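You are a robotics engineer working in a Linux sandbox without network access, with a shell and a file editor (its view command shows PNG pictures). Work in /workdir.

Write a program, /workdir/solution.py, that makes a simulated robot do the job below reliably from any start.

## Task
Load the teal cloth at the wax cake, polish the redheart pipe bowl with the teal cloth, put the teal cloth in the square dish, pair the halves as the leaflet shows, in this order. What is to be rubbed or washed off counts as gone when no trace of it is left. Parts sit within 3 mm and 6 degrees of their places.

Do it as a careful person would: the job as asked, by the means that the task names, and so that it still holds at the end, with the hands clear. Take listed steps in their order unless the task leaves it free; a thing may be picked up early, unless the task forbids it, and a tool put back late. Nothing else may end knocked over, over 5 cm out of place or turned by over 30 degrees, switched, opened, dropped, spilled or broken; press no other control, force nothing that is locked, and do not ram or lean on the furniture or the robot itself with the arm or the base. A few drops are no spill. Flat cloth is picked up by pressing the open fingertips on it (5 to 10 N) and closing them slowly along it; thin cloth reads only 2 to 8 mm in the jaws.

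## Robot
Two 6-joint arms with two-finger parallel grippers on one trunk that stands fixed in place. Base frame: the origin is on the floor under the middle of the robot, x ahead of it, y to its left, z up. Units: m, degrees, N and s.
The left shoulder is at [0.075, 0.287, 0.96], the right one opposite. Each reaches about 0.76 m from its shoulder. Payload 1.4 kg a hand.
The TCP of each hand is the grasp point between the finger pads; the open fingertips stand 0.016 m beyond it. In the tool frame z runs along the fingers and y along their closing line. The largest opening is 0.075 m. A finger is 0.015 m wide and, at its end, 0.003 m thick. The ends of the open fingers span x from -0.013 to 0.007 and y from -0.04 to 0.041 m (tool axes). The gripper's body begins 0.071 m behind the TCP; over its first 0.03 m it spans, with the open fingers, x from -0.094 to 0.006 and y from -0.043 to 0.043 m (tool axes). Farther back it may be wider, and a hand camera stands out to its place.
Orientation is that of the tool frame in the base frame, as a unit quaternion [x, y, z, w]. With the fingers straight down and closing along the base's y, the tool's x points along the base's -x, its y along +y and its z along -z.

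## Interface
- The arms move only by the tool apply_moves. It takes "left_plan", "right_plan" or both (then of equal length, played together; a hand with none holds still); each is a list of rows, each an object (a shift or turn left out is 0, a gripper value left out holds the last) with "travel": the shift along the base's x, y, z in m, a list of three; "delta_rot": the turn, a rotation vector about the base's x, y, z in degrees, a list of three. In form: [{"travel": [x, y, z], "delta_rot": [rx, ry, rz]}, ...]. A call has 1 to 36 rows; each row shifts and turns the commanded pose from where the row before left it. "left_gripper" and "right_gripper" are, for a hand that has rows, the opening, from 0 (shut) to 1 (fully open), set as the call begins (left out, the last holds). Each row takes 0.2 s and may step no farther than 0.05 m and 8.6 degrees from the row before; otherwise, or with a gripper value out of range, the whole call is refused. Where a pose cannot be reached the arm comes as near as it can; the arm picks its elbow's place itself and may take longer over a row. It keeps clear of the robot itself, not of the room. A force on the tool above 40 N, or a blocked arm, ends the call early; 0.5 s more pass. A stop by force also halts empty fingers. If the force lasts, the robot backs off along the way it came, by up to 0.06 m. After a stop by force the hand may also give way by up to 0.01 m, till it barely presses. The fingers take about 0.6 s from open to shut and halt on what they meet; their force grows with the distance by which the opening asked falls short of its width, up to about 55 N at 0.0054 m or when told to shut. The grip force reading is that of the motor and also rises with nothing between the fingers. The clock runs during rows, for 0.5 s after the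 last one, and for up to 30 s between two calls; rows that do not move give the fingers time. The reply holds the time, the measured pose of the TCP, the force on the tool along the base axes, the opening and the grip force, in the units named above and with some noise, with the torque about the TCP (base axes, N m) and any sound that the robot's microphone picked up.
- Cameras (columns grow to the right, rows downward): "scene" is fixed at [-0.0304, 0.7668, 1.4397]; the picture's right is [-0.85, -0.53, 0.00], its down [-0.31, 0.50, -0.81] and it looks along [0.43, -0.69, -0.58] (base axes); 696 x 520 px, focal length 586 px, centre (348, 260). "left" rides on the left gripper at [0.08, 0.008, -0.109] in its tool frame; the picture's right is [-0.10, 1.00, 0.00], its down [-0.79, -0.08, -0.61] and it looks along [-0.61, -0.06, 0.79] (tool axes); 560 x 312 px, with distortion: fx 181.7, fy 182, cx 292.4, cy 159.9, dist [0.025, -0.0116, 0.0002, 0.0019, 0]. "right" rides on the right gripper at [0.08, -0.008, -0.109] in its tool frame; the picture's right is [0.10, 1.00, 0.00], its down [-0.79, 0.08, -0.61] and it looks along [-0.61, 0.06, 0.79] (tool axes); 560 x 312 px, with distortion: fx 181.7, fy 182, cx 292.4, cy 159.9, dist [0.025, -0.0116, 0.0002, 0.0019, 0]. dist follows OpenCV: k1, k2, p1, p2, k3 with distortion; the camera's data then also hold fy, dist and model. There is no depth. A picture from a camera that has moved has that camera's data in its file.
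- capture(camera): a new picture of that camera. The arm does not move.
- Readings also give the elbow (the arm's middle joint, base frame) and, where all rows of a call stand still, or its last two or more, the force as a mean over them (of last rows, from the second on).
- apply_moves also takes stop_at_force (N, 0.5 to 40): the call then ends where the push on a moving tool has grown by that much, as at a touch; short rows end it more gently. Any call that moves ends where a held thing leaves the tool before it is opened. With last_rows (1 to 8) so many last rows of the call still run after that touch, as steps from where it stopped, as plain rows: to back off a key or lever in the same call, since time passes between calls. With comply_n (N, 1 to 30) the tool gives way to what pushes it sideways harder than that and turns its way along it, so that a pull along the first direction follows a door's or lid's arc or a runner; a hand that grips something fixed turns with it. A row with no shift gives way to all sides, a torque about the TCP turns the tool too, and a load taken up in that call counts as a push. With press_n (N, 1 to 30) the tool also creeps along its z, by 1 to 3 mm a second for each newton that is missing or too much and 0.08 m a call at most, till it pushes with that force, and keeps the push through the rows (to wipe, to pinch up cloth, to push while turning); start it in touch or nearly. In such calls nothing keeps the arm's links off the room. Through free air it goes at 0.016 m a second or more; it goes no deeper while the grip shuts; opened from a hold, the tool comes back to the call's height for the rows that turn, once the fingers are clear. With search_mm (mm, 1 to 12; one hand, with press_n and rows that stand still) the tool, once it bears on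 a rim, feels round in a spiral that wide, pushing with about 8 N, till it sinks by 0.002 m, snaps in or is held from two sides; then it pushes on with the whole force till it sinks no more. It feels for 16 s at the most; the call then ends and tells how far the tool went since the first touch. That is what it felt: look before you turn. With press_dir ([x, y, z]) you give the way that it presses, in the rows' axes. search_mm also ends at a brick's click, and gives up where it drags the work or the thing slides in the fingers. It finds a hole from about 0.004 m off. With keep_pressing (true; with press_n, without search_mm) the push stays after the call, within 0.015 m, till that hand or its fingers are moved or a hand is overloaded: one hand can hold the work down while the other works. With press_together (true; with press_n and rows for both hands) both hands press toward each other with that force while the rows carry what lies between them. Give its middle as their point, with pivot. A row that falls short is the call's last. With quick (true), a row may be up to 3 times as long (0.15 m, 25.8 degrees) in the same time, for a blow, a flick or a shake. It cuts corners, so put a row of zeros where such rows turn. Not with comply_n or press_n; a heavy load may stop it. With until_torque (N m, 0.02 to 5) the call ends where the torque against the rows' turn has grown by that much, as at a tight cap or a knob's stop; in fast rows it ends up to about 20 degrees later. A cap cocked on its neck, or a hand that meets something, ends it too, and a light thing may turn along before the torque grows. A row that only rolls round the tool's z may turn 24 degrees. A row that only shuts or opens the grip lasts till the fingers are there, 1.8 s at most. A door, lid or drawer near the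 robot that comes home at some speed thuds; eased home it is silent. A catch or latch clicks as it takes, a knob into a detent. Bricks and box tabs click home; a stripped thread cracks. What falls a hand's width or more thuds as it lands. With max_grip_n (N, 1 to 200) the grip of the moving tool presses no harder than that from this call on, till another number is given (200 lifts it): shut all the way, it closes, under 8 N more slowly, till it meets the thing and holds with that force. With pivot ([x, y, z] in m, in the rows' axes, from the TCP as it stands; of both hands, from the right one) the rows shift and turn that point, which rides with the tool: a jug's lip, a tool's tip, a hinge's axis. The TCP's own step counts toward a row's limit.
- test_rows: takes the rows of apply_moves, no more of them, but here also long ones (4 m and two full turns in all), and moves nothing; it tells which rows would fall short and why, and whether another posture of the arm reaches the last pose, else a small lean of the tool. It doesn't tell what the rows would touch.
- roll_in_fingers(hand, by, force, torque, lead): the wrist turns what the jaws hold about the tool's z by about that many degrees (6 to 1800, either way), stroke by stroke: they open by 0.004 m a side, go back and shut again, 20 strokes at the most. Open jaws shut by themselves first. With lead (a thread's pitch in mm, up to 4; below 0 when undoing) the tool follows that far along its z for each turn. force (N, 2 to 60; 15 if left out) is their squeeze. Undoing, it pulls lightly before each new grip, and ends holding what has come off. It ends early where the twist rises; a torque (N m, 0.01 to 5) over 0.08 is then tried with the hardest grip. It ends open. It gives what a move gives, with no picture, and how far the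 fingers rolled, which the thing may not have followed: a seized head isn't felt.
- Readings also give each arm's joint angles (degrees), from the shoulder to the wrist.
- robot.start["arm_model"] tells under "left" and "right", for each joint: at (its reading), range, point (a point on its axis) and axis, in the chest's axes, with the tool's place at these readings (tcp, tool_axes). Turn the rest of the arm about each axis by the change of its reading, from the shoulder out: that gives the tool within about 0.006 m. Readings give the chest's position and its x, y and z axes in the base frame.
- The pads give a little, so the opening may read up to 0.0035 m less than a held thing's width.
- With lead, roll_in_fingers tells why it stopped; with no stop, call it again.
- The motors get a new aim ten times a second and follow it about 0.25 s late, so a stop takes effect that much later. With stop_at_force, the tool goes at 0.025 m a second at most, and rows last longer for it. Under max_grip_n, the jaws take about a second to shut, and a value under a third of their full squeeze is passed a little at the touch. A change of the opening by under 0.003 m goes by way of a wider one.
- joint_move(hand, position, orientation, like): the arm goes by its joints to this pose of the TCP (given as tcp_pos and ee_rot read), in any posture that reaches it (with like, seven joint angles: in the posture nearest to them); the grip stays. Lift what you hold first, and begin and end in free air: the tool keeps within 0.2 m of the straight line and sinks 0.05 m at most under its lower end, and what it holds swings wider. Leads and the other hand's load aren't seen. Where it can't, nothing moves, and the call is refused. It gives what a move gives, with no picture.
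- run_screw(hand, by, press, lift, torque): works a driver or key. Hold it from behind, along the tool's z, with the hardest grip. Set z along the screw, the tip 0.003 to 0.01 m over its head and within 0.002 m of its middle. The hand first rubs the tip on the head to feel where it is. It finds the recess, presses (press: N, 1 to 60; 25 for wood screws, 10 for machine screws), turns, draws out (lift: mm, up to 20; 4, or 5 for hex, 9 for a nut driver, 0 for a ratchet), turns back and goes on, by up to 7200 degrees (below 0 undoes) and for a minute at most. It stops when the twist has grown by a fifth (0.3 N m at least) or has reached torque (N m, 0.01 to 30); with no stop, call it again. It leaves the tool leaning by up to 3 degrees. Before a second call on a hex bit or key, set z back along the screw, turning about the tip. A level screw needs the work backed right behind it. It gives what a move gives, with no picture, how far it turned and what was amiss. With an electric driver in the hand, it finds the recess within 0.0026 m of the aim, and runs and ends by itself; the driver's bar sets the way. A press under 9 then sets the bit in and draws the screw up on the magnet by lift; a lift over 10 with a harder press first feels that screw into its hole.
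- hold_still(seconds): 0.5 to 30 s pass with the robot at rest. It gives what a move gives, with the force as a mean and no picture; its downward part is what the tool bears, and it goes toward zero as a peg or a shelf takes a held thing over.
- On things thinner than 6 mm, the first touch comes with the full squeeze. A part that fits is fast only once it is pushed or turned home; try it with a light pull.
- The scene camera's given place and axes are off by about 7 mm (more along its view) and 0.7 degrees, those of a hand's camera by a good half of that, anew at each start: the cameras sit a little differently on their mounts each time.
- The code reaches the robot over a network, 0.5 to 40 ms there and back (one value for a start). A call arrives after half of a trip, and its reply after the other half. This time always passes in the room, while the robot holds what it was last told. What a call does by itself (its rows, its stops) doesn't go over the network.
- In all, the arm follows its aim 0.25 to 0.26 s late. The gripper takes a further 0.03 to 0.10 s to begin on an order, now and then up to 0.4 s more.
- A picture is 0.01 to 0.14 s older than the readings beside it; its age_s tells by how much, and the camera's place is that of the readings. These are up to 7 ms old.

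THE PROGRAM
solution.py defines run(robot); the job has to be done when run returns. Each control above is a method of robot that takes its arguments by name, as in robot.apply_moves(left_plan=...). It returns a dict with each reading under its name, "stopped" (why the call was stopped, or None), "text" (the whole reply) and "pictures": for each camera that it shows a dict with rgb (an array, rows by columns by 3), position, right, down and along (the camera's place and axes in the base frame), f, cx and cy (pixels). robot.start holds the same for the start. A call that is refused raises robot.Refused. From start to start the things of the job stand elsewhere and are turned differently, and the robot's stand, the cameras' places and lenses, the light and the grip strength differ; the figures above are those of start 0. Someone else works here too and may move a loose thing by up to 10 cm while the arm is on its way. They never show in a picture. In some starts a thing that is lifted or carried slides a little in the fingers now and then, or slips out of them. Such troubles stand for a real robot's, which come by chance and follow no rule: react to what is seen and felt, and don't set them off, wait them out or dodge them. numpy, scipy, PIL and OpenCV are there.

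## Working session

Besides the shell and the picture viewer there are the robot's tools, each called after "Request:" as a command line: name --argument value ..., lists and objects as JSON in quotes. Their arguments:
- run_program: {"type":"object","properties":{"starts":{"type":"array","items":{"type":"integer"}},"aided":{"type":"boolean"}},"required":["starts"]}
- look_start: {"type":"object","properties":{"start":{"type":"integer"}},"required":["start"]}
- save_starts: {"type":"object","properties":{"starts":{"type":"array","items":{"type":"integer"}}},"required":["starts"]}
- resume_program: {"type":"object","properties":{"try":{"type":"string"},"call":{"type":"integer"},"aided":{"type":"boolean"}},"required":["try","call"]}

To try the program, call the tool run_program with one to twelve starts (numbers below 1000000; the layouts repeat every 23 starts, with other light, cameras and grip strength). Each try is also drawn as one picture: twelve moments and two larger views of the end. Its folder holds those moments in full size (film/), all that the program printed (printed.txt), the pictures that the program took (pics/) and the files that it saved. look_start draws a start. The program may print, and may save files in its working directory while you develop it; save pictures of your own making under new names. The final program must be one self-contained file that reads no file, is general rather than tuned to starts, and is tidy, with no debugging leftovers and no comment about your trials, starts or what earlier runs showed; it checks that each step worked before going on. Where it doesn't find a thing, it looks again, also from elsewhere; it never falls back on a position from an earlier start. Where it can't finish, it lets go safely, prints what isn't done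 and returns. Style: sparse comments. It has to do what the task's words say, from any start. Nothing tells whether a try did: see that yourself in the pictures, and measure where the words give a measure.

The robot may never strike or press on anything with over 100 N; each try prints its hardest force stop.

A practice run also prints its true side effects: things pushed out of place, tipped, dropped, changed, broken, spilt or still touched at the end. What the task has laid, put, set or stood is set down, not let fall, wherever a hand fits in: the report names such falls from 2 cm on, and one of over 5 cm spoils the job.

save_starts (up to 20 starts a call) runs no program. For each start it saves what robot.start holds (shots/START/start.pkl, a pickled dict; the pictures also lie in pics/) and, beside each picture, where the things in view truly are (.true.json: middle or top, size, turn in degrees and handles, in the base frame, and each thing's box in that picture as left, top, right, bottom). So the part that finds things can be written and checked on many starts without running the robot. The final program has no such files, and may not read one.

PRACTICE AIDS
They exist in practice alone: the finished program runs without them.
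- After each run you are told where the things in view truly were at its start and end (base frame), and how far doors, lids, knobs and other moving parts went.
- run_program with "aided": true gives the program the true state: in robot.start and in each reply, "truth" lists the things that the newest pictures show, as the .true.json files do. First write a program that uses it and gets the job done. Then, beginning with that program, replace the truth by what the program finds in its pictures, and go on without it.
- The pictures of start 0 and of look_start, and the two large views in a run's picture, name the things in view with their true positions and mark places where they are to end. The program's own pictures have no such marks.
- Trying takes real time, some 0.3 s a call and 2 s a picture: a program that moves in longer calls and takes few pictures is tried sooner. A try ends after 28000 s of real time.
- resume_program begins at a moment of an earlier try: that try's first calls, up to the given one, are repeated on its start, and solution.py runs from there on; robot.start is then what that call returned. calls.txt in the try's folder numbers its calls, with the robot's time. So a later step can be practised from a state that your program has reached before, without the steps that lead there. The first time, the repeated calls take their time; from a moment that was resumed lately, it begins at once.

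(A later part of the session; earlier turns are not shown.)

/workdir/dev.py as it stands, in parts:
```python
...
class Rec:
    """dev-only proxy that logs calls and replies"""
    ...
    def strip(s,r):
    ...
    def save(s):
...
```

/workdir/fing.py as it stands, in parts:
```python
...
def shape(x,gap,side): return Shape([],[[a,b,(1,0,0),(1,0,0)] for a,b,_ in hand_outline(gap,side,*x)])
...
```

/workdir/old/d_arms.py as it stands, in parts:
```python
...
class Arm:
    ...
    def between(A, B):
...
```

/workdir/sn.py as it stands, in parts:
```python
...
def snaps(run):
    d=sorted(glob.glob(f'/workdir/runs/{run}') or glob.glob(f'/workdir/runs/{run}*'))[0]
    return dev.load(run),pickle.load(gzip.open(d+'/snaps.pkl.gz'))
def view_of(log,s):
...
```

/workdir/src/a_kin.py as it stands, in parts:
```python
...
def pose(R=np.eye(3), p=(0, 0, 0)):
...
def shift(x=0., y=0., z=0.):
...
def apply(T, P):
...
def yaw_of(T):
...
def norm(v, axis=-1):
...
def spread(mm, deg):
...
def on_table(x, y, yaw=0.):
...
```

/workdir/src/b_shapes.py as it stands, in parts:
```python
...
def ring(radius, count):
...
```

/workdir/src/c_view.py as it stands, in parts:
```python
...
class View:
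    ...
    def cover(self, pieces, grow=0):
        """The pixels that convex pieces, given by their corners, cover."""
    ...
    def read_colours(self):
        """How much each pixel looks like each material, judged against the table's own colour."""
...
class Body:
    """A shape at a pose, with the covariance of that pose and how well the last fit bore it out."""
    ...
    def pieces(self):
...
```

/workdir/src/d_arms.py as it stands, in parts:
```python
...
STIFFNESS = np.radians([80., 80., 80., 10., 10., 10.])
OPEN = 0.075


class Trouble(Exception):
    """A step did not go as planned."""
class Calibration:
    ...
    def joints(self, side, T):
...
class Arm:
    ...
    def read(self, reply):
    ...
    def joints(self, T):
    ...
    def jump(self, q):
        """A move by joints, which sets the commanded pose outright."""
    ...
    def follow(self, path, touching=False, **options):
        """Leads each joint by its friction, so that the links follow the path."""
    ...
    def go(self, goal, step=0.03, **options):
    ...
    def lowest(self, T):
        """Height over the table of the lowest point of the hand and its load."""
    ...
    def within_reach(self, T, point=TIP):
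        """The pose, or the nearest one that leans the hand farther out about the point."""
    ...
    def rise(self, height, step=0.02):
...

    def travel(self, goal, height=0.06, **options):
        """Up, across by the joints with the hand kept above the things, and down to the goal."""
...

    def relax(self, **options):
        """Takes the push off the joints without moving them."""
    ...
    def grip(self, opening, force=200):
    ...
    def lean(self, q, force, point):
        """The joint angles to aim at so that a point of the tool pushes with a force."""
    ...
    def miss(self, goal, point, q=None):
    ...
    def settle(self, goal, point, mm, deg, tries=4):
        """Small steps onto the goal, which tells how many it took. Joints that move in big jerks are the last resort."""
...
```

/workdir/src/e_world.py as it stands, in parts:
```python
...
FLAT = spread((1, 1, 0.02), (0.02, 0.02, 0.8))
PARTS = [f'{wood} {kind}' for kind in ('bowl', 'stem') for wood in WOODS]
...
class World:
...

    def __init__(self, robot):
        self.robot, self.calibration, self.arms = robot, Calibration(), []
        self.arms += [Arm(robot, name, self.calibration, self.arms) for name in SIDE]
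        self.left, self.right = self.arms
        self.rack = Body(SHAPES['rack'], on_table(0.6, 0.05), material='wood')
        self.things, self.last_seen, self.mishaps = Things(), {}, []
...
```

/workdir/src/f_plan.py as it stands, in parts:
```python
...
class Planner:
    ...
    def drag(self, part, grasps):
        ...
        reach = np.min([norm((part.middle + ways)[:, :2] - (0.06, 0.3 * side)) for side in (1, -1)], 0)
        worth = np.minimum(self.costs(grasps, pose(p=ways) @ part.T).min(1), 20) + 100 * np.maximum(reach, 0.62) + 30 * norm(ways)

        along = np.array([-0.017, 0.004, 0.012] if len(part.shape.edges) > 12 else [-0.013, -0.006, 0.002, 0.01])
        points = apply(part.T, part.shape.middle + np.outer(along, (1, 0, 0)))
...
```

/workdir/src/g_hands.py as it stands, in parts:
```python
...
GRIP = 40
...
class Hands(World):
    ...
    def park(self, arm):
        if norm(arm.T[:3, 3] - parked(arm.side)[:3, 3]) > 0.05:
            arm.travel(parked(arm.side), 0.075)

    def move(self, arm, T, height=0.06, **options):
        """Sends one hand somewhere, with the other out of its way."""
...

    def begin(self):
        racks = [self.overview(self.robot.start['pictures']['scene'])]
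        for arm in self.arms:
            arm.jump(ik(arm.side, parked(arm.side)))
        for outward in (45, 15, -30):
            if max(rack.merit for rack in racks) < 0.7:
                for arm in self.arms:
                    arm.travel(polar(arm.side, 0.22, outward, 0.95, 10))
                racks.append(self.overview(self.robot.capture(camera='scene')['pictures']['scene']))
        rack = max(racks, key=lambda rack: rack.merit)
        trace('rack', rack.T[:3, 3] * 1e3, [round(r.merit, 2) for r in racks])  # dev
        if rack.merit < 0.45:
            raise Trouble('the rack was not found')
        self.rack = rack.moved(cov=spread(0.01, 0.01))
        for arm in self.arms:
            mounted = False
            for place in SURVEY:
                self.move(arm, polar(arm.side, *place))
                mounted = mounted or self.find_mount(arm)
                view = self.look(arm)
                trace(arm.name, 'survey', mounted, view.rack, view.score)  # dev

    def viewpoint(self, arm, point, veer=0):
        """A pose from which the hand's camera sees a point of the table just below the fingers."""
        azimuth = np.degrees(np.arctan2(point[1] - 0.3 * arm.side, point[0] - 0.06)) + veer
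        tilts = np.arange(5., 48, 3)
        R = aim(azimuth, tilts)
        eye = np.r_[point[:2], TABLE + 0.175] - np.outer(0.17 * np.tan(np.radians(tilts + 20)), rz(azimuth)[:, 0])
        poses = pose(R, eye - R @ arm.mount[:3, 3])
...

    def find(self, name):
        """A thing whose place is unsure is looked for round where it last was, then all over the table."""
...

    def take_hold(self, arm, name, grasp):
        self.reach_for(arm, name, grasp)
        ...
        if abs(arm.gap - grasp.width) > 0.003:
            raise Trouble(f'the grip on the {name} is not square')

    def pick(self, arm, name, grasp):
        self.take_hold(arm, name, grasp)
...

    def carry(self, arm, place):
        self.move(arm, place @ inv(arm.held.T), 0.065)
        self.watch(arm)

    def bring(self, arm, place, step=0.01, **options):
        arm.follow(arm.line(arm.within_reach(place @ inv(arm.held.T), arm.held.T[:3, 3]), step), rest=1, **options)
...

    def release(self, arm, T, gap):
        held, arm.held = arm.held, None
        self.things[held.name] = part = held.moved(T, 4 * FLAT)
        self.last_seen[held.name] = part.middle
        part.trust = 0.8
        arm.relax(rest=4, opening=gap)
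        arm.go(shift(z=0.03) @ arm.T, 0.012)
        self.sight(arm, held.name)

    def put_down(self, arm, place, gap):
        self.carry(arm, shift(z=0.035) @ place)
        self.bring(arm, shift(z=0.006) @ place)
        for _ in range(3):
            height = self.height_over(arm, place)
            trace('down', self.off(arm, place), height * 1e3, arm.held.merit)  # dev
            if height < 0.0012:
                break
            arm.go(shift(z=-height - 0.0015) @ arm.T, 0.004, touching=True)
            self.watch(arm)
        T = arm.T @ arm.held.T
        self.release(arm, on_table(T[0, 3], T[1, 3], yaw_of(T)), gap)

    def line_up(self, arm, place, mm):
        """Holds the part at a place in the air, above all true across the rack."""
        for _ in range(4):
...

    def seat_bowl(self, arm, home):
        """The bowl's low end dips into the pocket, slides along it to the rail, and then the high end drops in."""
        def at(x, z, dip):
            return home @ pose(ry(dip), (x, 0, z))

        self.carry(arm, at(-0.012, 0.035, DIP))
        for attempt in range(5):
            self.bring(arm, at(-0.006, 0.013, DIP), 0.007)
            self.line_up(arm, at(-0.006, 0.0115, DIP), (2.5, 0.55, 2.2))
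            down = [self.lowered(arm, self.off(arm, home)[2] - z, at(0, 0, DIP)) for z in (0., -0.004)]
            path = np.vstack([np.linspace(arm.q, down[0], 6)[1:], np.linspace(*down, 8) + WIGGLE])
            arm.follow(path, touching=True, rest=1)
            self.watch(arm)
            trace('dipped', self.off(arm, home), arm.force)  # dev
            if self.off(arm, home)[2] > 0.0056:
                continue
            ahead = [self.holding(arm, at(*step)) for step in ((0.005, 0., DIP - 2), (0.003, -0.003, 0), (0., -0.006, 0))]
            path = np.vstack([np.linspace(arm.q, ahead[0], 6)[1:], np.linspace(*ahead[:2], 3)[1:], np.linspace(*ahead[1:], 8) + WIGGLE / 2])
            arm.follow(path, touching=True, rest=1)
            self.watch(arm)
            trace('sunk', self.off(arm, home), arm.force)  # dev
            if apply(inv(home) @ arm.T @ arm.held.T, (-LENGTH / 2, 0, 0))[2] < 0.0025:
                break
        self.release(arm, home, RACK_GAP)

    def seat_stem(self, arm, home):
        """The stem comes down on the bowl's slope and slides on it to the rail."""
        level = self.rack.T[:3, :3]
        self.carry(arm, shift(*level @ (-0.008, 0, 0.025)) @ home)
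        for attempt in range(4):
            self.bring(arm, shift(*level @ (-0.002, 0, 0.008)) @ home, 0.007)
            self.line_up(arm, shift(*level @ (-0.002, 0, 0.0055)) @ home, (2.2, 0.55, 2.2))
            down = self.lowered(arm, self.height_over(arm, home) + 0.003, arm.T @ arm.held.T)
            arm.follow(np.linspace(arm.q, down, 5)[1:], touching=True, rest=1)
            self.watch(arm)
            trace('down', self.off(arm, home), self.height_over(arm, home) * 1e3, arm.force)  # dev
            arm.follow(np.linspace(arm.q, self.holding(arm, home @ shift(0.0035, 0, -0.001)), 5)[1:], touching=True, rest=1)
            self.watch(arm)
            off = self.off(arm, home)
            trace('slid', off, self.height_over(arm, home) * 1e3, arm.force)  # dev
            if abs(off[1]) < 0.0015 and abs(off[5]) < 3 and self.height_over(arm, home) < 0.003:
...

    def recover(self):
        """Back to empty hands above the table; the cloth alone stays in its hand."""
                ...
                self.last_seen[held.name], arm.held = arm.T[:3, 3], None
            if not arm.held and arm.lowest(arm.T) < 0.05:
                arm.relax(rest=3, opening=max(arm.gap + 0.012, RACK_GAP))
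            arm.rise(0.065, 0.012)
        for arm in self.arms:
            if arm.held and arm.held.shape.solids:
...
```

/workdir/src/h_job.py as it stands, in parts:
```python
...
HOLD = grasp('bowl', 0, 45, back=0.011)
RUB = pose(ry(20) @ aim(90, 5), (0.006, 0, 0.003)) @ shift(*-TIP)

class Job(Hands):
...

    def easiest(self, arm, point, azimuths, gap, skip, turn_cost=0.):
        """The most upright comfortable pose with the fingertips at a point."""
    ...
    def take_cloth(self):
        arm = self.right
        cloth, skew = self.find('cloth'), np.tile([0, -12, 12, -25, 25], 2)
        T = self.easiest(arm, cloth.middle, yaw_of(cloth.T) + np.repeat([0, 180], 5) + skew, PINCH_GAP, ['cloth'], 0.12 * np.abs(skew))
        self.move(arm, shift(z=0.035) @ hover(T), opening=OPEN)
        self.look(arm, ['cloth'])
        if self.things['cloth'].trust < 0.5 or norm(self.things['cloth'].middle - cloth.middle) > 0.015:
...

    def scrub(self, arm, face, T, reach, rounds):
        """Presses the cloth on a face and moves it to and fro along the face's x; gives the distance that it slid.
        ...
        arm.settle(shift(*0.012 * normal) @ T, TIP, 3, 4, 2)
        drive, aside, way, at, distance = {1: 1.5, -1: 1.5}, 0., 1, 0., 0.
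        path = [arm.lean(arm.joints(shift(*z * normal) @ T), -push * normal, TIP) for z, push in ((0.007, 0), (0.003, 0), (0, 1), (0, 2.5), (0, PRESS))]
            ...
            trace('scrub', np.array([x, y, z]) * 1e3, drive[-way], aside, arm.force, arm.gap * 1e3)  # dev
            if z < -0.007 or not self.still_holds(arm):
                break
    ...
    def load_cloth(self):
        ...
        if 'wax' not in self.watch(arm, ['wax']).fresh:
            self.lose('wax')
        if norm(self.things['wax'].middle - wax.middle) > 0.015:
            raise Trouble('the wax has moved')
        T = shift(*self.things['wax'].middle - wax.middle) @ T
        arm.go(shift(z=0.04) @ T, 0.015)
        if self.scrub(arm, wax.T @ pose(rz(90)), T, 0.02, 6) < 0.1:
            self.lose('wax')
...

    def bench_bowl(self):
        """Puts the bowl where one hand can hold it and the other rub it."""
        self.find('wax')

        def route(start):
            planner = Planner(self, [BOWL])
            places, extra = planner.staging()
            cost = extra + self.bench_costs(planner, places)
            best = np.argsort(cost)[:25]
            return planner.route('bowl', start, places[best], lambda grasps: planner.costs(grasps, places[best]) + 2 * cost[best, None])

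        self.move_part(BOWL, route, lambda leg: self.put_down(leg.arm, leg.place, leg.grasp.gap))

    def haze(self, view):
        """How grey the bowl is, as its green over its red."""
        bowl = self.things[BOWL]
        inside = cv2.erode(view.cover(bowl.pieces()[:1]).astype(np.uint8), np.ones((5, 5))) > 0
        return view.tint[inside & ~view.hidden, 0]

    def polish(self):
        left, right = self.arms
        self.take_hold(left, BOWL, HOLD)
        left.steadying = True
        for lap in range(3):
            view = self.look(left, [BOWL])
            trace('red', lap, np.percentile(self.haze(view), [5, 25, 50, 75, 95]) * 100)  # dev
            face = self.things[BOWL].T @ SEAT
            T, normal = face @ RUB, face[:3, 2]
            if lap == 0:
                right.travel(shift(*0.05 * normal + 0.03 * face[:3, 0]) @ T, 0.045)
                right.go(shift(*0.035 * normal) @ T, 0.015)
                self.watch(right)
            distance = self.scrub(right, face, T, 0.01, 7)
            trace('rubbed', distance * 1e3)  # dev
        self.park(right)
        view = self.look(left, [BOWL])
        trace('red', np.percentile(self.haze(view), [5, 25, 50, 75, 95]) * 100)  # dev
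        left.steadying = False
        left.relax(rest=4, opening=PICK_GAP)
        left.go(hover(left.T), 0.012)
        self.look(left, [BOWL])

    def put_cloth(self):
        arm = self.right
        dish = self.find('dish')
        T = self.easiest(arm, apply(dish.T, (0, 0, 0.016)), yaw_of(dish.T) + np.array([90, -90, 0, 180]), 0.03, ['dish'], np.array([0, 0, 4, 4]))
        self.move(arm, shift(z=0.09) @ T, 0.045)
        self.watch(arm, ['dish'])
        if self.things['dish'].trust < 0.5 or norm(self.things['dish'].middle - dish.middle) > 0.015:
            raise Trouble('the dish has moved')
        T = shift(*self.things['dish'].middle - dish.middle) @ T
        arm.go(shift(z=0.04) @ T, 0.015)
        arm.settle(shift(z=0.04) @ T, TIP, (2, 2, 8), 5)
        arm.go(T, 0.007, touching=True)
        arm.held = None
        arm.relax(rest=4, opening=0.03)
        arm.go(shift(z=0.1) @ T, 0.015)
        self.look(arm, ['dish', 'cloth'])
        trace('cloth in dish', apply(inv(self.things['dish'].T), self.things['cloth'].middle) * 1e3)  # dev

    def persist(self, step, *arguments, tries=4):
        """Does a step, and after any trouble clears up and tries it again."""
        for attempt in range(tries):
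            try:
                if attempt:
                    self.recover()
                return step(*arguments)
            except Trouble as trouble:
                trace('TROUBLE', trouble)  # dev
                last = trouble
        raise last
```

View /workdir/v/a.jpg

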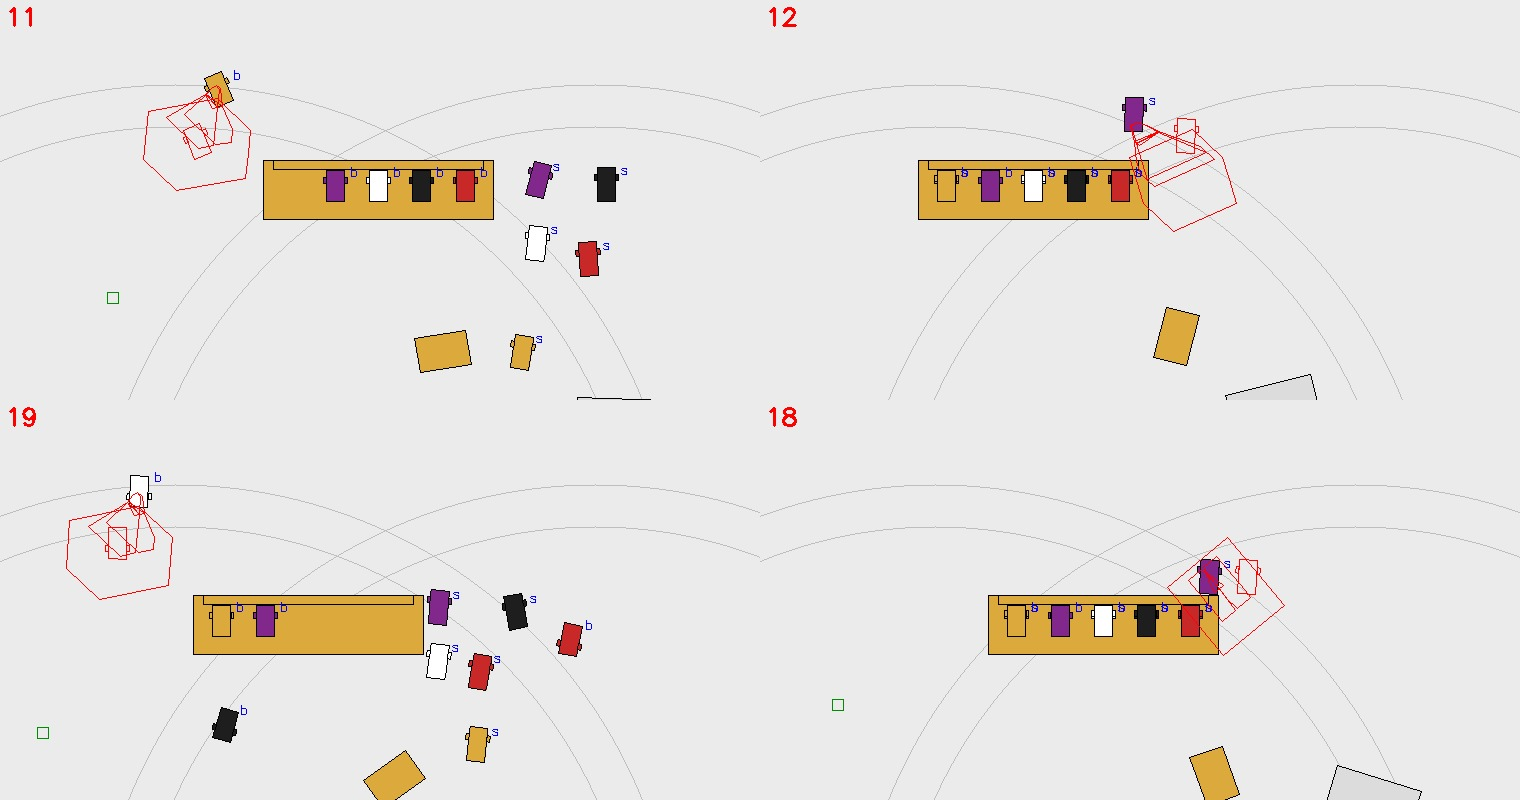

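```bash
cd /workdir && python - <<'E'
def sub(f,a,b,n=1):
    s=open(f).read(); assert s.count(a)>=1,(f,a); open(f,'w').write(s.replace(a,b) if n==0 else s.replace(a,b,n))
def cut(f,a,b,new):
    s=open(f).read(); i=s.index(a); j=s.index(b,i) if b else len(s); open(f,'w').write(s[:i]+new+s[j:])
sub('src/f_plan.py',"+ 100 * np.maximum(reach, 0.62) + 30 * norm(ways)\n","+ 100 * np.maximum(reach, 0.62) + 30 * norm(ways)\n        worth += 150 * (corners[:, 2].max() - TABLE - 0.02) * np.abs(ways @ part.T[:3, 1]) / norm(ways)\n")
sub('src/d_arms.py',"def travel(self, goal, height=0.06, **options):","def travel(self, goal, height=CRUISE, **options):")
sub('src/d_arms.py',"OPEN = 0.075\n","OPEN, CRUISE = 0.075, 0.072\n")
f='src/g_hands.py'
sub(f,"arm.travel(parked(arm.side), 0.075)","arm.travel(parked(arm.side))")
sub(f,"def move(self, arm, T, height=0.06, **options):","def move(self, arm, T, height=CRUISE, **options):")
cut(f,"    def begin(self):","    def viewpoint",'''    def begin(self):
        """Finds the rack, which anchors everything else, and looks over the table with both hands."""
        racks = [self.overview(self.robot.start['pictures']['scene'])]
        for arm in self.arms:
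            arm.jump(ik(arm.side, parked(arm.side)))
        for outward in (45, 15, -30):
            if max(rack.merit for rack in racks) < 0.7:
                for arm in self.arms:
                    arm.travel(polar(arm.side, 0.22, outward, 0.95, 10))
                racks.append(self.overview(self.robot.capture(camera='scene')['pictures']['scene']))
        for arm in self.arms:
            if max(rack.merit for rack in racks) < 0.5:
                self.move(arm, polar(arm.side, *SURVEY[0]))
                racks.append(self.overview(self.robot.capture(camera=arm.name)['pictures'][arm.name]))
        rack = max(racks, key=lambda rack: rack.merit)
        trace('rack', rack.T[:3, 3] * 1e3, [round(r.merit, 2) for r in racks])  # dev
        if rack.merit < 0.45:
            raise Trouble('the rack was not found')
        self.rack = rack.moved(cov=spread(0.01, 0.01))
        for arm in self.arms:
            mounted = False
            for place in SURVEY:
                self.move(arm, polar(arm.side, *place))
                mounted = mounted or self.find_mount(arm)
                view = self.look(arm)
                trace(arm.name, 'survey', mounted, view.rack, view.score)  # dev

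''')
cut(f,"    def find(self, name):","    def take_hold",'''    def knows(self, name):
        return name in self.things and self.things[name].trust > 0.5

    def find(self, name):
        """A thing whose place is unsure is looked for round where it last was, then all over the table."""
        near = zip([0, 0, *ring(0.09, 4)], (0, 35, 0, 0, 0, 0)) if name in self.last_seen else ()
        points = [(self.last_seen[name] + d, veer) for d, veer in near]
        points += [(np.array([x, y, TABLE]), 0) for y in (-0.2, -0.4, 0., 0.2, 0.4) for x in (0.33, 0.5, 0.7)]
        for point, veer in points:
            if self.knows(name):
                break
            trace('seeking', name, point * 1e3)  # dev
            self.look_at(point, [name], veer)
        if not self.knows(name):
            raise Trouble(f'the {name} was not found')
        return self.things[name]

    def check_unmoved(self, name, planned):
        moved = between(planned, self.things[name].T)
        if norm(moved[:3]) > 0.012 or norm(moved[3:]) > 12:
            raise Trouble(f'the {name} has moved')

    def hover_over(self, arm, name, T):
        """Brings the hand over its pose T on a part, and makes sure that the part is still there."""
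        planned = self.things[name].T
        self.move(arm, hover(planned @ T), opening=OPEN)
        if not self.sight(arm, name):
            self.lose(name)
        self.check_unmoved(name, planned)
        return planned

    def reach_for(self, arm, name, grasp):
        """Brings the open fingers round a part in steps, with a look after each."""
        planned, roomy = self.hover_over(arm, name, grasp.T), grasp.gap >= PICK_GAP
        self.mishaps.append((arm, self.things[name].T @ grasp.T))
        for height in (0.028, 0.) if roomy else (0.028, 0.014, 0.):
            arm.go(shift(z=height) @ self.things[name].T @ grasp.T, 0.012, opening=grasp.gap)
            for _ in range(3):
                seen = self.sight(arm, name)
                if not seen and height > 0.02 and self.things[name].trust < 0.4:
                    self.lose(name)
                self.check_unmoved(name, planned)
                goal = shift(z=height) @ self.things[name].T @ grasp.T
                trace('reach', height, seen, self.things[name].merit, arm.miss(goal, TIP))  # dev
                across = 2.2 if roomy else 0.9
                if arm.settle(goal, TIP, (across, across, 4 if height else 1.8), 2.5, 5) == 0 or roomy:
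                    break
        if norm(arm.miss(goal, TIP)[:3]) > 0.005:
            raise Trouble(f'the fingers did not get round the {name}')

''')
sub(f,'''            raise Trouble(f'the grip on the {name} is not square')
''','''            raise Trouble(f'the grip on the {name} is not square')
        self.mishaps.pop()
''')
cut(f,"    def carry(self","    def bring",'''    def carry(self, arm, place):
        self.move(arm, place @ inv(arm.held.T))
        self.watch(arm, [arm.held.name])

''')
cut(f,"    def release(self","    def line_up",'''    def release(self, arm, T, gap):
        """Lets go of a part that rests at T, and lifts the hand off it."""
        held, arm.held = arm.held, None
        self.things[held.name] = part = held.moved(T, 4 * FLAT)
        self.last_seen[held.name] = part.middle
        part.trust = 0.8
        arm.relax(rest=4, opening=gap)
        arm.go(shift(z=0.03) @ arm.T, 0.012)
        return self.look(arm, [held.name])

    def put_down(self, arm, place, gap):
        self.carry(arm, shift(z=0.035) @ place)
        self.bring(arm, shift(z=0.006) @ place)
        for _ in range(2):
            height = self.height_over(arm, place)
            trace('down', self.off(arm, place), height * 1e3)  # dev
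            if height < 0.0012:
                break
            arm.go(shift(z=-height - 0.002) @ arm.T, 0.004, touching=True)
            self.watch(arm)
        T = arm.T @ arm.held.T
        self.release(arm, on_table(T[0, 3], T[1, 3], yaw_of(T)), gap)

''')
cut(f,"    def seat_bowl(self","    def recover",'''    def seat_bowl(self, arm, home):
        """The bowl's low end dips into the pocket, slides along it to the rail, and then the high end drops in."""
        def at(x, z, dip):
            return home @ pose(ry(dip), (x, 0, z))

        self.carry(arm, at(-0.013, 0.035, DIP))
        self.bring(arm, at(-0.009, 0.014, DIP), 0.007)
        self.line_up(arm, at(-0.009, 0.012, DIP), (3, 0.7, 2.5))
        down = [self.lowered(arm, self.off(arm, home)[2] - z, at(0, 0, DIP)) for z in (0., -0.004)]
        arm.follow(np.vstack([np.linspace(arm.q, down[0], 6)[1:], np.linspace(*down, 8) + WIGGLE]), touching=True, rest=1)
        self.watch(arm)
        trace('dipped', self.off(arm, home), arm.force)  # dev
        if self.off(arm, home)[2] > 0.0068:
            return False
        ahead = [self.holding(arm, at(*step)) for step in ((0.005, 0., DIP - 2), (0.003, -0.003, 0), (0., -0.006, 0))]
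        path = [np.linspace(arm.q, ahead[0], 7)[1:], np.linspace(*ahead[:2], 3)[1:], np.linspace(*ahead[1:], 8) + WIGGLE / 2]
        arm.follow(np.vstack(path), touching=True, rest=1)
        self.watch(arm)
        trace('sunk', self.off(arm, home), arm.force)  # dev
        return apply(inv(home) @ arm.T @ arm.held.T, (-LENGTH / 2, 0, 0))[2] < 0.0035

    def seat_stem(self, arm, home):
        """The stem comes down on the bowl's slope and slides on it to the rail."""
        self.carry(arm, home @ shift(-0.016, 0, 0.021))
        self.bring(arm, home @ shift(-0.009, 0, 0.006), 0.007)
        self.line_up(arm, home @ shift(-0.007, 0, 0.0045), (2.8, 0.7, 2.2))
        down = self.lowered(arm, self.height_over(arm, home) + 0.003, arm.T @ arm.held.T)
        arm.follow(np.linspace(arm.q, down, 5)[1:], touching=True, rest=1)
        self.watch(arm)
        trace('down', self.off(arm, home), self.height_over(arm, home) * 1e3, arm.force)  # dev
        arm.follow(np.linspace(arm.q, self.holding(arm, home @ shift(0.005, 0, -0.001)), 7)[1:], touching=True, rest=1)
        self.watch(arm)
        off = self.off(arm, home)
        trace('pushed', off, self.height_over(arm, home) * 1e3, arm.force)  # dev
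        return abs(off[1]) < 0.0016 and abs(off[5]) < 3 and self.height_over(arm, home) < 0.004

    def seat(self, arm, name):
        home = self.home(name)
        if not any((self.seat_bowl if 'bowl' in name else self.seat_stem)(arm, home) for _ in range(3)):
            raise Trouble(f'the {name} does not go into its place')
        if not self.examine(self.release(arm, home, RACK_GAP), name):
            self.inspect(name)

    def inspect(self, name):
        """Looks at a part's place in the rack from several sides until it shows the part there."""
        point = apply(self.home(name), describe(name)[0].middle)
        for veer in (0, 25, -25):
            view = self.look_at(point, [name], veer)
            if view and self.examine(view, name):
                return
        raise Trouble(f'the {name} is not in its place')

    def planner(self, name):
        return Planner(self, [name] + [name.replace('stem', 'bowl')] * ('bowl' not in name and self.in_rack(name.replace('stem', 'bowl'))))

    def in_rack(self, name):
        return name in self.things and norm(between(self.things[name].T, self.home(name))[:3]) < 0.006

    def drag(self, name):
        """Draws a part over the table with the shut fingertips on top of it."""
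        arm, poke, way = Planner(self, [name]).drag(self.things[name], GRASPS[name.split()[1]][0])
        trace('DRAG', name, arm.name, way * 1e3, apply(poke, TIP) * 1e3, arm.joints(self.things[name].T @ poke), true(name))  # dev
        planned = self.hover_over(arm, name, poke)
        for height in (0.02, 0.007):
            arm.go(shift(z=height) @ self.things[name].T @ poke, 0.01, opening=0, max_grip_n=GRIP)
            self.sight(arm, name)
            self.check_unmoved(name, planned)
            T = self.things[name].T @ poke
            arm.settle(shift(z=height) @ T, TIP, (2, 2, 3), 4)
        T, pull = arm.within_reach(shift(z=-0.003) @ T), 1.5 * way / norm(way)
        path = [arm.lean(arm.joints(arm.within_reach(shift(z=z) @ T)), -push * UP, TIP) for z, push in ((0.005, 0), (0.002, 0), (0, 1), (0, 2), (0, 3))]
        path += [arm.lean(arm.joints(shift(*s * way) @ T), pull - 3 * UP, TIP) for s in np.linspace(0, 1, int(norm(way) / 0.005))]
        arm.follow(path, touching=True, rest=1)
        trace('dragged', arm.miss(shift(*way) @ T, TIP), arm.force)  # dev
        self.things[name].T, self.things[name].trust = shift(*way) @ self.things[name].T, 0.3
        self.last_seen[name] = self.things[name].middle
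        arm.go(hover(arm.T), 0.012)
        arm.grip(OPEN)
        self.sight(arm, name)

    def move_part(self, name, route, finish):
        """Follows a route leg by leg, planning anew each time the part lies on the table."""
        for _ in range(7):
            leg = route(self.find(name).T)
            trace('LEG', name, leg.arm.name, leg.last, leg.cost, 'tilt', np.degrees(np.arccos(-leg.grasp.T[2, 2])), 'gap', leg.grasp.gap * 1e3, leg.place[:2, 3] * 1e3, yaw_of(leg.place))  # dev
            if leg.cost > 45:
                self.drag(name)
                continue
            self.pick(leg.arm, name, leg.grasp)
            if leg.last:
                return finish(leg)
            self.put_down(leg.arm, leg.place, leg.grasp.gap)
        raise Trouble(f'the {name} did not get to its place')

    def route_home(self, name, start):
        return self.planner(name).route_home(name.split()[1], start, self.home(name))

    def pair(self, name):
        self.move_part(name, lambda T: self.route_home(name, T), lambda leg: self.seat(leg.arm, name))
        trace('DONE', name, true(name))  # dev

''')
sub(f,'''            if not arm.held and arm.lowest(arm.T) < 0.05:
                arm.relax(rest=3, opening=max(arm.gap + 0.012, RACK_GAP))
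            arm.rise(0.065, 0.012)
''','''            if not arm.held and arm.lowest(arm.T) < 0.05 and arm.gap > 0.01:
                arm.relax(rest=3, opening=max(arm.gap + 0.008, RACK_GAP))
            arm.rise(CRUISE, 0.012)
''')

f='src/h_job.py'
sub(f,"RUB = pose(ry(20) @ aim(90, 5), (0.006, 0, 0.003))","RUB = pose(ry(20) @ aim(90, 5), (0.004, 0, 0.003))")
sub(f,'''    def easiest(''','''    def __init__(self, robot):
        super().__init__(robot)
        self.done, self.waxings, self.waxed, self.hazy = [], 0, False, None

    def easiest(''')
sub(f,"drive, aside, way, at, distance = {1: 1.5, -1: 1.5}, 0., 1, 0., 0.","drive, aside, way, at, distance = {1: 1.2, -1: 1.8}, 0., -1, 0., 0.")
sub(f,"if z < -0.007 or not self.still_holds(arm):","if z < -0.007 or abs(x) > reach + 0.0085 or not self.still_holds(arm):")
sub(f,'''        arm = self.right
        wax = self.find('wax')
''','''        arm = self.right
        if not arm.held:
            self.take_cloth()
        wax = self.find('wax')
''')
sub(f,'''            self.lose('wax')
        self.watch(arm)
''','''            self.lose('wax')
        self.watch(arm)
        self.waxings, self.waxed = self.waxings + 1, True
''')
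cut(f,"    def bench_bowl","    def put_cloth",'''    def bench_bowl(self):
        """Sees to it that the bowl lies where one hand can hold it and the other rub it."""
        def route(start):
            planner = Planner(self, [BOWL])
            places, extra = planner.staging()
            cost = extra + self.bench_costs(planner, places)
            best = np.argsort(cost)[:25]
            return planner.route('bowl', start, places[best], lambda grasps: planner.costs(grasps, places[best]) + 2 * cost[best, None])

        self.find('wax')
        for _ in range(3):
            start = self.find(BOWL).T
            trace('bench', self.bench_costs(Planner(self, [BOWL]), start[None]))  # dev
            if self.bench_costs(Planner(self, [BOWL]), start[None]) < 6:
                return
            if self.right.held and route(start).cost > 45:
                self.lay_cloth_aside()
            self.move_part(BOWL, route, lambda leg: self.put_down(leg.arm, leg.place, leg.grasp.gap))

    def redness(self):
        """The haze greys the bowl; this is its red over its green, as the hand that holds it sees it."""
        view = self.look(self.left, [BOWL])
        inside = cv2.erode(view.cover(self.things[BOWL].pieces()[:1]).astype(np.uint8), np.ones((7, 7))) > 0
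        if (inside & ~view.hidden).sum() < 30:
            raise Trouble('the bowl cannot be seen')
        trace('red', np.percentile(view.tint[inside & ~view.hidden, 0], [5, 25, 50, 75, 95]) * 100)  # dev
        return np.median(view.tint[inside & ~view.hidden, 0])

    def rub_bowl(self):
        """Rubs until a whole further round makes the bowl no redder, and gives its redness then."""
        left, right = self.arms
        self.take_hold(left, BOWL, HOLD)
        left.steadying = True
        reds, rubbed = [self.redness()], 0.
        self.hazy = self.hazy or reds[0]
        face = self.things[BOWL].T @ SEAT
        right.travel(shift(*0.05 * face[:3, 2] + 0.03 * face[:3, 0]) @ face @ RUB, 0.045)
        right.go(shift(*0.035 * face[:3, 2]) @ face @ RUB, 0.015)
        for _ in range(14):
            self.watch(right)
            face = self.things[BOWL].T @ SEAT
            rubbed += self.scrub(right, face, face @ RUB, 0.009, 7)
            trace('rubbed', rubbed * 1e3)  # dev
            if rubbed > 0.15:
                reds, rubbed = reds + [self.redness()], 0.
                if len(reds) > 2 and reds[-1] < reds[-2] + 0.025:
                    break
        else:
            raise Trouble('the cloth does not stay on the bowl')
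        self.watch(right)
        self.park(right)
        left.steadying = False
        left.relax(rest=4, opening=PICK_GAP)
        left.go(hover(left.T), 0.012)
        self.sight(left, BOWL)
        return reds[-1]

    def polish(self):
        """Where the bowl stops short of a deep red, fresh wax shows whether more haze comes off."""
        red = 0.
        for _ in range(4):
            self.bench_bowl()
            if not self.waxed or not self.right.held:
                self.load_cloth()
            before, red = red, self.rub_bowl()
            if red > self.hazy + 0.42 or self.hazy + 0.15 < red < before + 0.04:
                return
            self.waxed = False
        raise Trouble('the haze does not come off the bowl')

    def lay_cloth(self, T):
        arm = self.right
        arm.go(shift(z=0.04) @ T, 0.015)
        arm.settle(shift(z=0.04) @ T, TIP, (2, 2, 8), 5)
        arm.go(T, 0.007, touching=True)
        arm.held, self.last_seen['cloth'] = None, apply(T, TIP)
        arm.relax(rest=4, opening=0.03)
        arm.go(shift(z=0.1) @ T, 0.015)

    def lay_cloth_aside(self):
        places, extra = Planner(self).spots()
        place = places[(extra + 8 * norm(places - (0.4, -0.15, TABLE))).argmin()]
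        T = self.easiest(self.right, place + 0.008 * UP, np.arange(0, 360, 15), 0.03, ['cloth'])
        self.move(self.right, shift(z=0.09) @ T, 0.045)
        self.lay_cloth(T)

''')
cut(f,"    def put_cloth",None,'''    def put_cloth(self):
        arm = self.right
        if not arm.held and self.cloth_in_dish():
            return
        if not arm.held:
            self.take_cloth()
        dish = self.find('dish')
        T = self.easiest(arm, apply(dish.T, (0, 0, 0.016)), yaw_of(dish.T) + np.array([90, -90, 0, 180]), 0.03, ['dish'], np.array([0, 0, 4, 4]))
        self.move(arm, shift(z=0.09) @ T, 0.045)
        self.watch(arm, ['dish'])
        if self.things['dish'].trust < 0.5 or norm(self.things['dish'].middle - dish.middle) > 0.015:
            raise Trouble('the dish has moved')
        self.lay_cloth(shift(*self.things['dish'].middle - dish.middle) @ T)
        self.look(arm, ['dish', 'cloth'])
        if not self.cloth_in_dish():
            raise Trouble('the cloth is not in the dish')

    def cloth_in_dish(self):
        cloth, dish = self.find('cloth'), self.find('dish')
        P = np.abs(apply(inv(dish.T), cloth.patch)[:, :2])
        trace('cloth in dish', apply(inv(dish.T), cloth.middle) * 1e3, (P < (0.068, 0.058)).all(1).mean(), true('dish'))  # dev
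        return (P < (0.068, 0.058)).all(1).mean() > 0.88

    def next_part(self, left_over, faults):
        """Bowls go before stems and easy parts before hard ones, which leaves more room for those."""
        best, least = None, np.inf
        for name in left_over:
            bowl, home = name.replace('stem', 'bowl'), self.home(name)[:3, 3]
            blocked = any(n in self.things and norm((self.things[n].middle - home)[:2]) < 0.04 for n in left_over if n not in (name, name.replace('bowl', 'stem')))
            cost = 40 * faults[name] + 35 * ('stem' in name) + 200 * blocked
            if cost < least and faults[name] < 7 and (name == bowl or bowl not in left_over):
                cost += np.clip(self.route_home(name, self.things[name].T).cost - 22, 0, 30) if self.knows(name) else 30
                best, least = (name, cost) if cost < least else (best, least)
        return best

    def pair_all(self):
        """Seats every part, then looks over the whole rack and does again whatever has not stayed in its place."""
        faults = dict.fromkeys(PARTS, 0)
        left_over = sorted(PARTS, key=lambda name: name != BOWL)
        for _ in range(3):
            while left_over:
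                name = self.next_part(left_over, faults)
                if name is None:
                    raise Trouble(f'these are not in their places: {", ".join(left_over)}')
                if self.attempt(self.pair, name):
                    left_over.remove(name)
                else:
                    faults[name] += 1
            stems = [name for name in PARTS if 'stem' in name]
            for y in (-0.07, 0.07):
                view = self.look_at(apply(self.rack.T, (0, y, 0.04)), ())
                stems = [name for name in stems if not (view and vantage(view, self.rack.moved(self.home(name))) > 0.9 and self.examine(view, name))]
            left_over = [name for name in stems if not self.attempt(self.inspect, name)]
            if not left_over:
                return
        raise Trouble(f'these do not stay in their places: {", ".join(left_over)}')

    def attempt(self, step, *arguments):
        """Tells whether a step worked; after any trouble the hands are cleared first."""
        try:
            step(*arguments)
            return True
        except Trouble as trouble:
            trace('TROUBLE', trouble)  # dev
            self.trouble = trouble
        for _ in range(3):
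            try:
                self.recover()
                return False
            except Trouble as trouble:
                trace('TROUBLE in recovery', trouble)  # dev
                continue
        return False

    def finish(self):
        """Lays down whatever is still held and takes the hands away."""
        self.attempt(self.recover)
        if self.right.held and not self.right.held.shape.solids:
            self.attempt(self.lay_cloth_aside)
        for arm in self.arms:
            self.attempt(self.park, arm)


def run(robot):
    job = Job(robot)
    steps = [(job.begin, 2, 'looking over the table'), (job.polish, 8, 'waxing the cloth and polishing the redheart bowl'),
             (job.put_cloth, 6, 'putting the cloth in the dish'), (job.pair_all, 1, 'pairing the halves')]
    try:
        while steps and any(job.attempt(steps[0][0]) for _ in range(steps[0][1])):
            steps.pop(0)
    except Exception as error:
        trace('ERROR', __import__('traceback').format_exc())  # dev
        job.trouble = error
    job.finish()
    print(f'Not done: {"; ".join(step[2] for step in steps)} ({job.trouble})' if steps else 'Done.')
''')
sub(f,"self.done, self.waxings, self.waxed, self.hazy = [], 0, False, None","self.waxed, self.hazy, self.trouble = False, None, None")
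sub(f,"self.waxings, self.waxed = self.waxings + 1, True","self.waxed = True")
E
cat > solution.py <<'E'
import sys; sys.path[:0]=['/workdir','/workdir/src']
import dev, hooks, h_job
def run(robot):
    r=dev.Rec(robot)
    try: h_job.run(r)
    finally: r.save()
E
python -c "
import sys; sys.path[:0]=['/workdir/src']
import h_job"; python -m pyflakes src/*.py 2>&1 | grep -v "may be undefined\|import \*" | head; cat surv.py
```

```text
python3.13: No module named pyflakes
from vis import *
import time
class Fake:
    def __init__(s,log):
        s.start=dict(log[0][2]); s.start['pictures']={c:dev.pic(p) for c,p in s.start['pictures'].items()}
    def capture(s,camera): return {'pictures':{camera:dev.pic(s.next['pictures'][camera])}}
def report(w,T):
    c=np.array(T['teal cloth']['centre']); A=on_table(c[0]+.130,c[1]+.108)@inv(w.rack.T); o=[]
    for n in PARTS+['wax','dish']:
        if n not in w.things: o.append(n[:3]+n.split()[-1][0]+' MISSING'); continue
        b=w.things[n]; e=between(tpose(T[tname(n)]),A@b.T); y=e[5] if ' ' in n else wrap(2*e[5])/2
        o.append(f"{n[:3]+n.split()[-1][0].upper()} {norm(e[:2])*1e3:.0f}/{y:.0f}/{b.trust:.2f}")
    k=w.things.get('cloth')
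    if k: o.append(f"cloth {norm((A@k.T)[:2,3]-c[:2])*1e3:.0f} {wrap(2*yaw_of(A@k.T))/2:.0f} {k.trust:.2f}")
    return ' '.join(o)
def go_(run,verbose=False):
    log=dev.load(run); s=int(run.split('start')[1]); T,_=TR.load(s); f=Fake(log); w=World(f); v=View(f.start['pictures']['scene']); v.read_colours(); w.rack=find_rack(v,spread(7,.6)).moved(cov=spread(.01,.01)); ims=[]; done=set(); st=''; t=time.time()
    for n,k,r in log[1:]:
        if n!='capture':
            for a in w.arms: a.read(r)
            continue
        a=w.arms[k['camera']=='right']; f.next=r
        if a.name not in done:
            ok=w.find_mount(a); done.add(a.name); st+=' M' if ok else ' nomount'
        v=w.look(a); st+=('R' if v.rack else 's' if v.sure else '?')+f'{v.score*100:.0f}'
        ims.append(draw(v,w.bodies(),1,blockers=w.bodies()))
    print(s,st,f'{time.time()-t:.0f}s',report(w,T)); 
    if verbose: print(w.calibration.x[[0,1,2,3,4,5,6,7,8,15,16,17,18,19,20]])
    return w,ims
if __name__=='__main__':
    for s in sys.argv[1:]:
        w,ims=go_('009_start'+s,len(sys.argv)==2)
    save(ims[:7]+ims[8:13],3)
```

```bash
cd /workdir && python - <<'E'
def sub(f,a,b,n=1):
    s=open(f).read(); assert s.count(a)>=1,(f,a); open(f,'w').write(s.replace(a,b) if n==0 else s.replace(a,b,n))
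def cut(f,a,b,new):
    s=open(f).read(); i=s.index(a); j=s.index(b,i) if b else len(s); open(f,'w').write(s[:i]+new+s[j:])
f='src/h_job.py'
cut(f,"    def bench_bowl","    def redness",'''    def bench_bowl(self):
        """Sees to it that the bowl lies where one hand can hold it and the other rub it."""
        def benches():
            planner = Planner(self, [BOWL])
            places, extra = planner.staging()
            cost = extra + self.bench_costs(planner, places)
            best = np.argsort(cost)[:25]
            return planner, places[best], cost[best]

        def route(start):
            planner, places, cost = benches()
            return planner.route('bowl', start, places, lambda grasps: planner.costs(grasps, places) + 2 * (cost - cost[0])[:, None])

        self.find('wax')
        for _ in range(3):
            start = self.find(BOWL).T
            planner, _, cost = benches()
            trace('bench', self.bench_costs(planner, start[None]), cost[0])  # dev
            if self.bench_costs(planner, start[None])[0] < cost[0] + 5:
                return
            if self.right.held and route(start).cost > 45:
                self.lay_cloth_aside()
            self.move_part(BOWL, route, lambda leg: self.put_down(leg.arm, leg.place, leg.grasp.gap))

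''')
sub(f,"def scrub(self, arm, face, T, reach, rounds):","def scrub(self, arm, face, T, reach, edge, rounds):")
sub(f,"{1: 1.2, -1: 1.8}","{1: 1.2, -1: 1.5}")
sub(f,"abs(x) > reach + 0.0085","abs(x) > edge")
sub(f,"T, 0.02, 6) < 0.1","T, 0.02, 0.036, 6) < 0.1")
sub(f,"face @ RUB, 0.009, 7)","face @ RUB, 0.009, 0.018, 7)")
sub(f,'''                else:
                    faults[name] += 1
''','''                    continue
                faults[name] += 1
                bowl = name.replace('stem', 'bowl')
                if faults[name] > 1 and bowl != name and not self.lies_at(name, name, 0.04) and not self.attempt(self.inspect, bowl):
                    left_over.append(bowl)
''')
sub(f,"vantage(view, self.rack.moved(self.home(name))) > 0.9","vantage(view, self.things[name]) > 0.9")
sub(f,'''            bowl, home = name.replace('stem', 'bowl'), self.home(name)[:3, 3]
            blocked = any(n in self.things and norm((self.things[n].middle - home)[:2]) < 0.04 for n in left_over if n not in (name, name.replace('bowl', 'stem')))
''','''            bowl = name.replace('stem', 'bowl')
            blocked = any(self.lies_at(other, name, 0.04) for other in left_over if other != name)
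''')
f='src/g_hands.py'
cut(f,"    def planner(self","    def drag(",'''    def lies_at(self, name, place, within):
        """Whether a part lies at the place that belongs to another, or to itself."""
        return name in self.things and norm((self.things[name].middle - self.home(place)[:3, 3])[:2]) < within

''')
sub(f,'''        return self.planner(name).route_home(name.split()[1], start, self.home(name))''','''        return Planner(self, [name, name.replace('stem', 'bowl')]).route_home(name.split()[1], start, self.home(name))''')
sub(f,'''            if leg.cost > 45:
                self.drag(name)
                continue
''','''            if leg.cost > 45 and off_rack(self.rack, self.things[name]) > 0:
                self.drag(name)
                continue
            if not np.isfinite(leg.cost):
                raise Trouble(f'no hand can get at the {name}')
''')
sub(f,"eye = np.r_[point[:2], TABLE + 0.175]","eye = np.r_[point[:2], TABLE + (0.22 if arm.held else 0.18)]")
sub(f,'''        for arm in self.arms:
            held, arm.steadying''','''        for arm in (self.right, self.left):
            held, arm.steadying''')
E
cat > exa.py <<'E'
"""exa.py RUN...: examine() on the looks after release"""
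from sn import *
import hooks,re
class Fake: pass
def world_of(log,s):
    f=Fake(); f.start=dict(log[0][2]); f.start['pictures']={c:dev.pic(p) for c,p in f.start['pictures'].items()}; w=World(f); w.rack.T=s['rack']
    for n,(T,su,m,t) in s['things'].items():
        w.things[n]=b=Body(SHAPES[n.split()[-1]],T,material=describe(n)[1] if n not in('dish','cloth') else None); b.trust=t
    return w
if __name__=='__main__':
  import e_world
  for run in sys.argv[1:]:
    log,S=snaps(run)
    for l in open(glob.glob(f'runs/{run}')[0]+'/trace.txt'):
        if 'DONE' in l:
            k=int(l.split()[1][1:]); n=' '.join(l.split()[4:6]); s=S[k-1]; v=view_of(log,s); v.read_colours(); w=world_of(log,s); o=[]
            e_world.trace=lambda *a: o.append(' '.join(hooks.fmt(x) for x in a[1:]))
            print(run[9:],k,w.examine(v,n),o[0],l[l.index('TRUE'):].strip())
E
python exa.py 017_start1 017_start4 017_start7 017_start9 017_start13; python surv.py 14
```

```text
1 50 True redheart bowl [0.1 0.7 0.4 -0.2 0.5 -0.9] 0.83 0.83  TRUE [0.0, -124.0, 27.0] 0.0 0
1 62 True boxwood bowl [0.2 0.7 0.2 -0.2 0.2 -1.0] 0.79 0.79  TRUE [0.0, 123.0, 27.0] 0.0 0
1 83 True holly bowl [0.3 0.1 0.9 -0.1 0.7 -0.2] 0.66 0.66  TRUE [0.0, -1.0, 27.0] 0.0 0
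1 94 False redheart stem [3.3 0.8 0.3 -0.0 0.0 0.0] 0.83 0.83  TRUE [0.0, -124.0, 43.0] 1.0 0
1 115 True boxwood stem [-1.5 -0.1 0.4 -0.0 -0.1 -1.7] 0.65 0.65  TRUE [0.0, 124.0, 43.0] -1.0 0
1 134 False holly stem [-2.2 -0.5 0.3 0.0 0.2 -0.8] 0.48 0.48  TRUE [0.0, -2.0, 43.0] 0.0 0
4 24 True redheart bowl [-0.5 0.5 0.0 -0.3 0.2 -0.3] 0.77 0.77  TRUE [0.0, -124.0, 27.0] 0.0 0
4 34 True boxwood bowl [-0.4 -0.1 0.3 0.1 0.6 -0.1] 0.86 0.86  TRUE [0.0, 124.0, 27.0] 0.0 0
4 49 True redheart stem [2.1 0.2 0.1 -0.0 0.2 -0.0] 0.91 0.91  TRUE [0.0, -124.0, 43.0] 0.0 0
4 66 True boxwood stem [-0.2 0.5 0.5 -0.0 -0.1 0.1] 0.84 0.84  TRUE [0.0, 124.0, 43.0] 0.0 0
7 58 True boxwood bowl [0.2 -0.0 0.3 0.0 0.4 -0.1] 0.89 0.89  TRUE [1.0, 124.0, 27.0] 0.0 0
7 81 False redheart stem [0.0 0.7 -0.1 -0.0 0.1 0.4] 0.00 0.00  TRUE [-10.0, -124.0, 18.0] -2.0 7
7 101 True boxwood stem [1.7 -0.4 0.3 -0.0 -0.0 -1.0] 0.86 0.86  TRUE [1.0, 124.0, 44.0] 0.0 0
7 114 False holly stem [1.4 0.7 -0.0 0.0 0.1 -0.1] 0.11 0.11  TRUE [-4.0, -2.0, 21.0] -1.0 16
9 42 True redheart bowl [-0.3 0.8 0.2 -0.2 -0.2 -0.6] 0.73 0.73  TRUE [0.0, -124.0, 27.0] 0.0 0
9 52 True boxwood bowl [-0.3 -0.1 -0.1 -0.1 -0.2 -0.0] 0.87 0.87  TRUE [0.0, 123.0, 27.0] 0.0 0
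9 71 True holly bowl [-0.3 0.6 -0.2 -0.1 -0.2 -0.5] 0.93 0.93  TRUE [0.0, 0.0, 27.0] 1.0 0
9 84 True redheart stem [1.9 0.2 0.1 -0.0 -0.1 0.1] 0.92 0.92  TRUE [0.0, -124.0, 44.0] 0.0 0
9 109 True boxwood stem [0.9 0.5 0.4 -0.1 -0.1 0.5] 0.74 0.74  TRUE [0.0, 124.0, 44.0] 1.0 0
9 143 False holly stem [4.4 2.0 6.5 -0.5 -12.4 -0.1] 0.85 0.43  TRUE [9.0, 2.0, 46.0] -1.0 14
13 37 False redheart bowl [0.7 0.1 5.7 -0.1 -4.8 2.2] 0.79 0.67  TRUE [0.0, -125.0, 27.0] 0.0 0
13 50 True boxwood bowl [0.2 -0.3 0.2 0.0 0.1 -0.5] 0.85 0.85  TRUE [0.0, 124.0, 27.0] -1.0 0
13 60 True holly bowl [-0.6 -0.4 -0.0 0.1 -0.3 0.0] 0.94 0.94  TRUE [0.0, -1.0, 27.0] 0.0 0
13 76 True redheart stem [0.9 2.1 0.1 -0.0 0.0 0.5] 0.87 0.87  TRUE [0.0, -122.0, 43.0] 0.0 0
13 106 True boxwood stem [-0.7 0.0 0.4 0.0 0.0 -0.3] 0.82 0.82  TRUE [1.0, 124.0, 43.0] 0.0 0
13 117 True holly stem [0.5 -0.7 0.4 -0.0 -0.2 -0.2] 0.62 0.62  TRUE [1.0, -1.0, 44.0] 0.0 0
14  MR72R72R63R72R78R80R79R79 MR89R88R76R90R87R88R87R82 26s boxB 2/-1/0.90 purB 2/-0/0.84 holB 3/-1/0.80 eboB 3/-0/0.95 redB 2/-1/0.92 boxS 3/-1/0.82 purS 0/0/0.92 holS 1/0/0.93 eboS 2/1/0.87 redS 2/-0/0.97 waxW 2/0/0.92 disd MISSING cloth 2 5 0.87
[ 0.01  0.02 -0.92  1.32  0.12 -0.48  0.57 -1.73 -1.93 -0.59  0.27 -1.    0.28  3.05 -1.82]
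```

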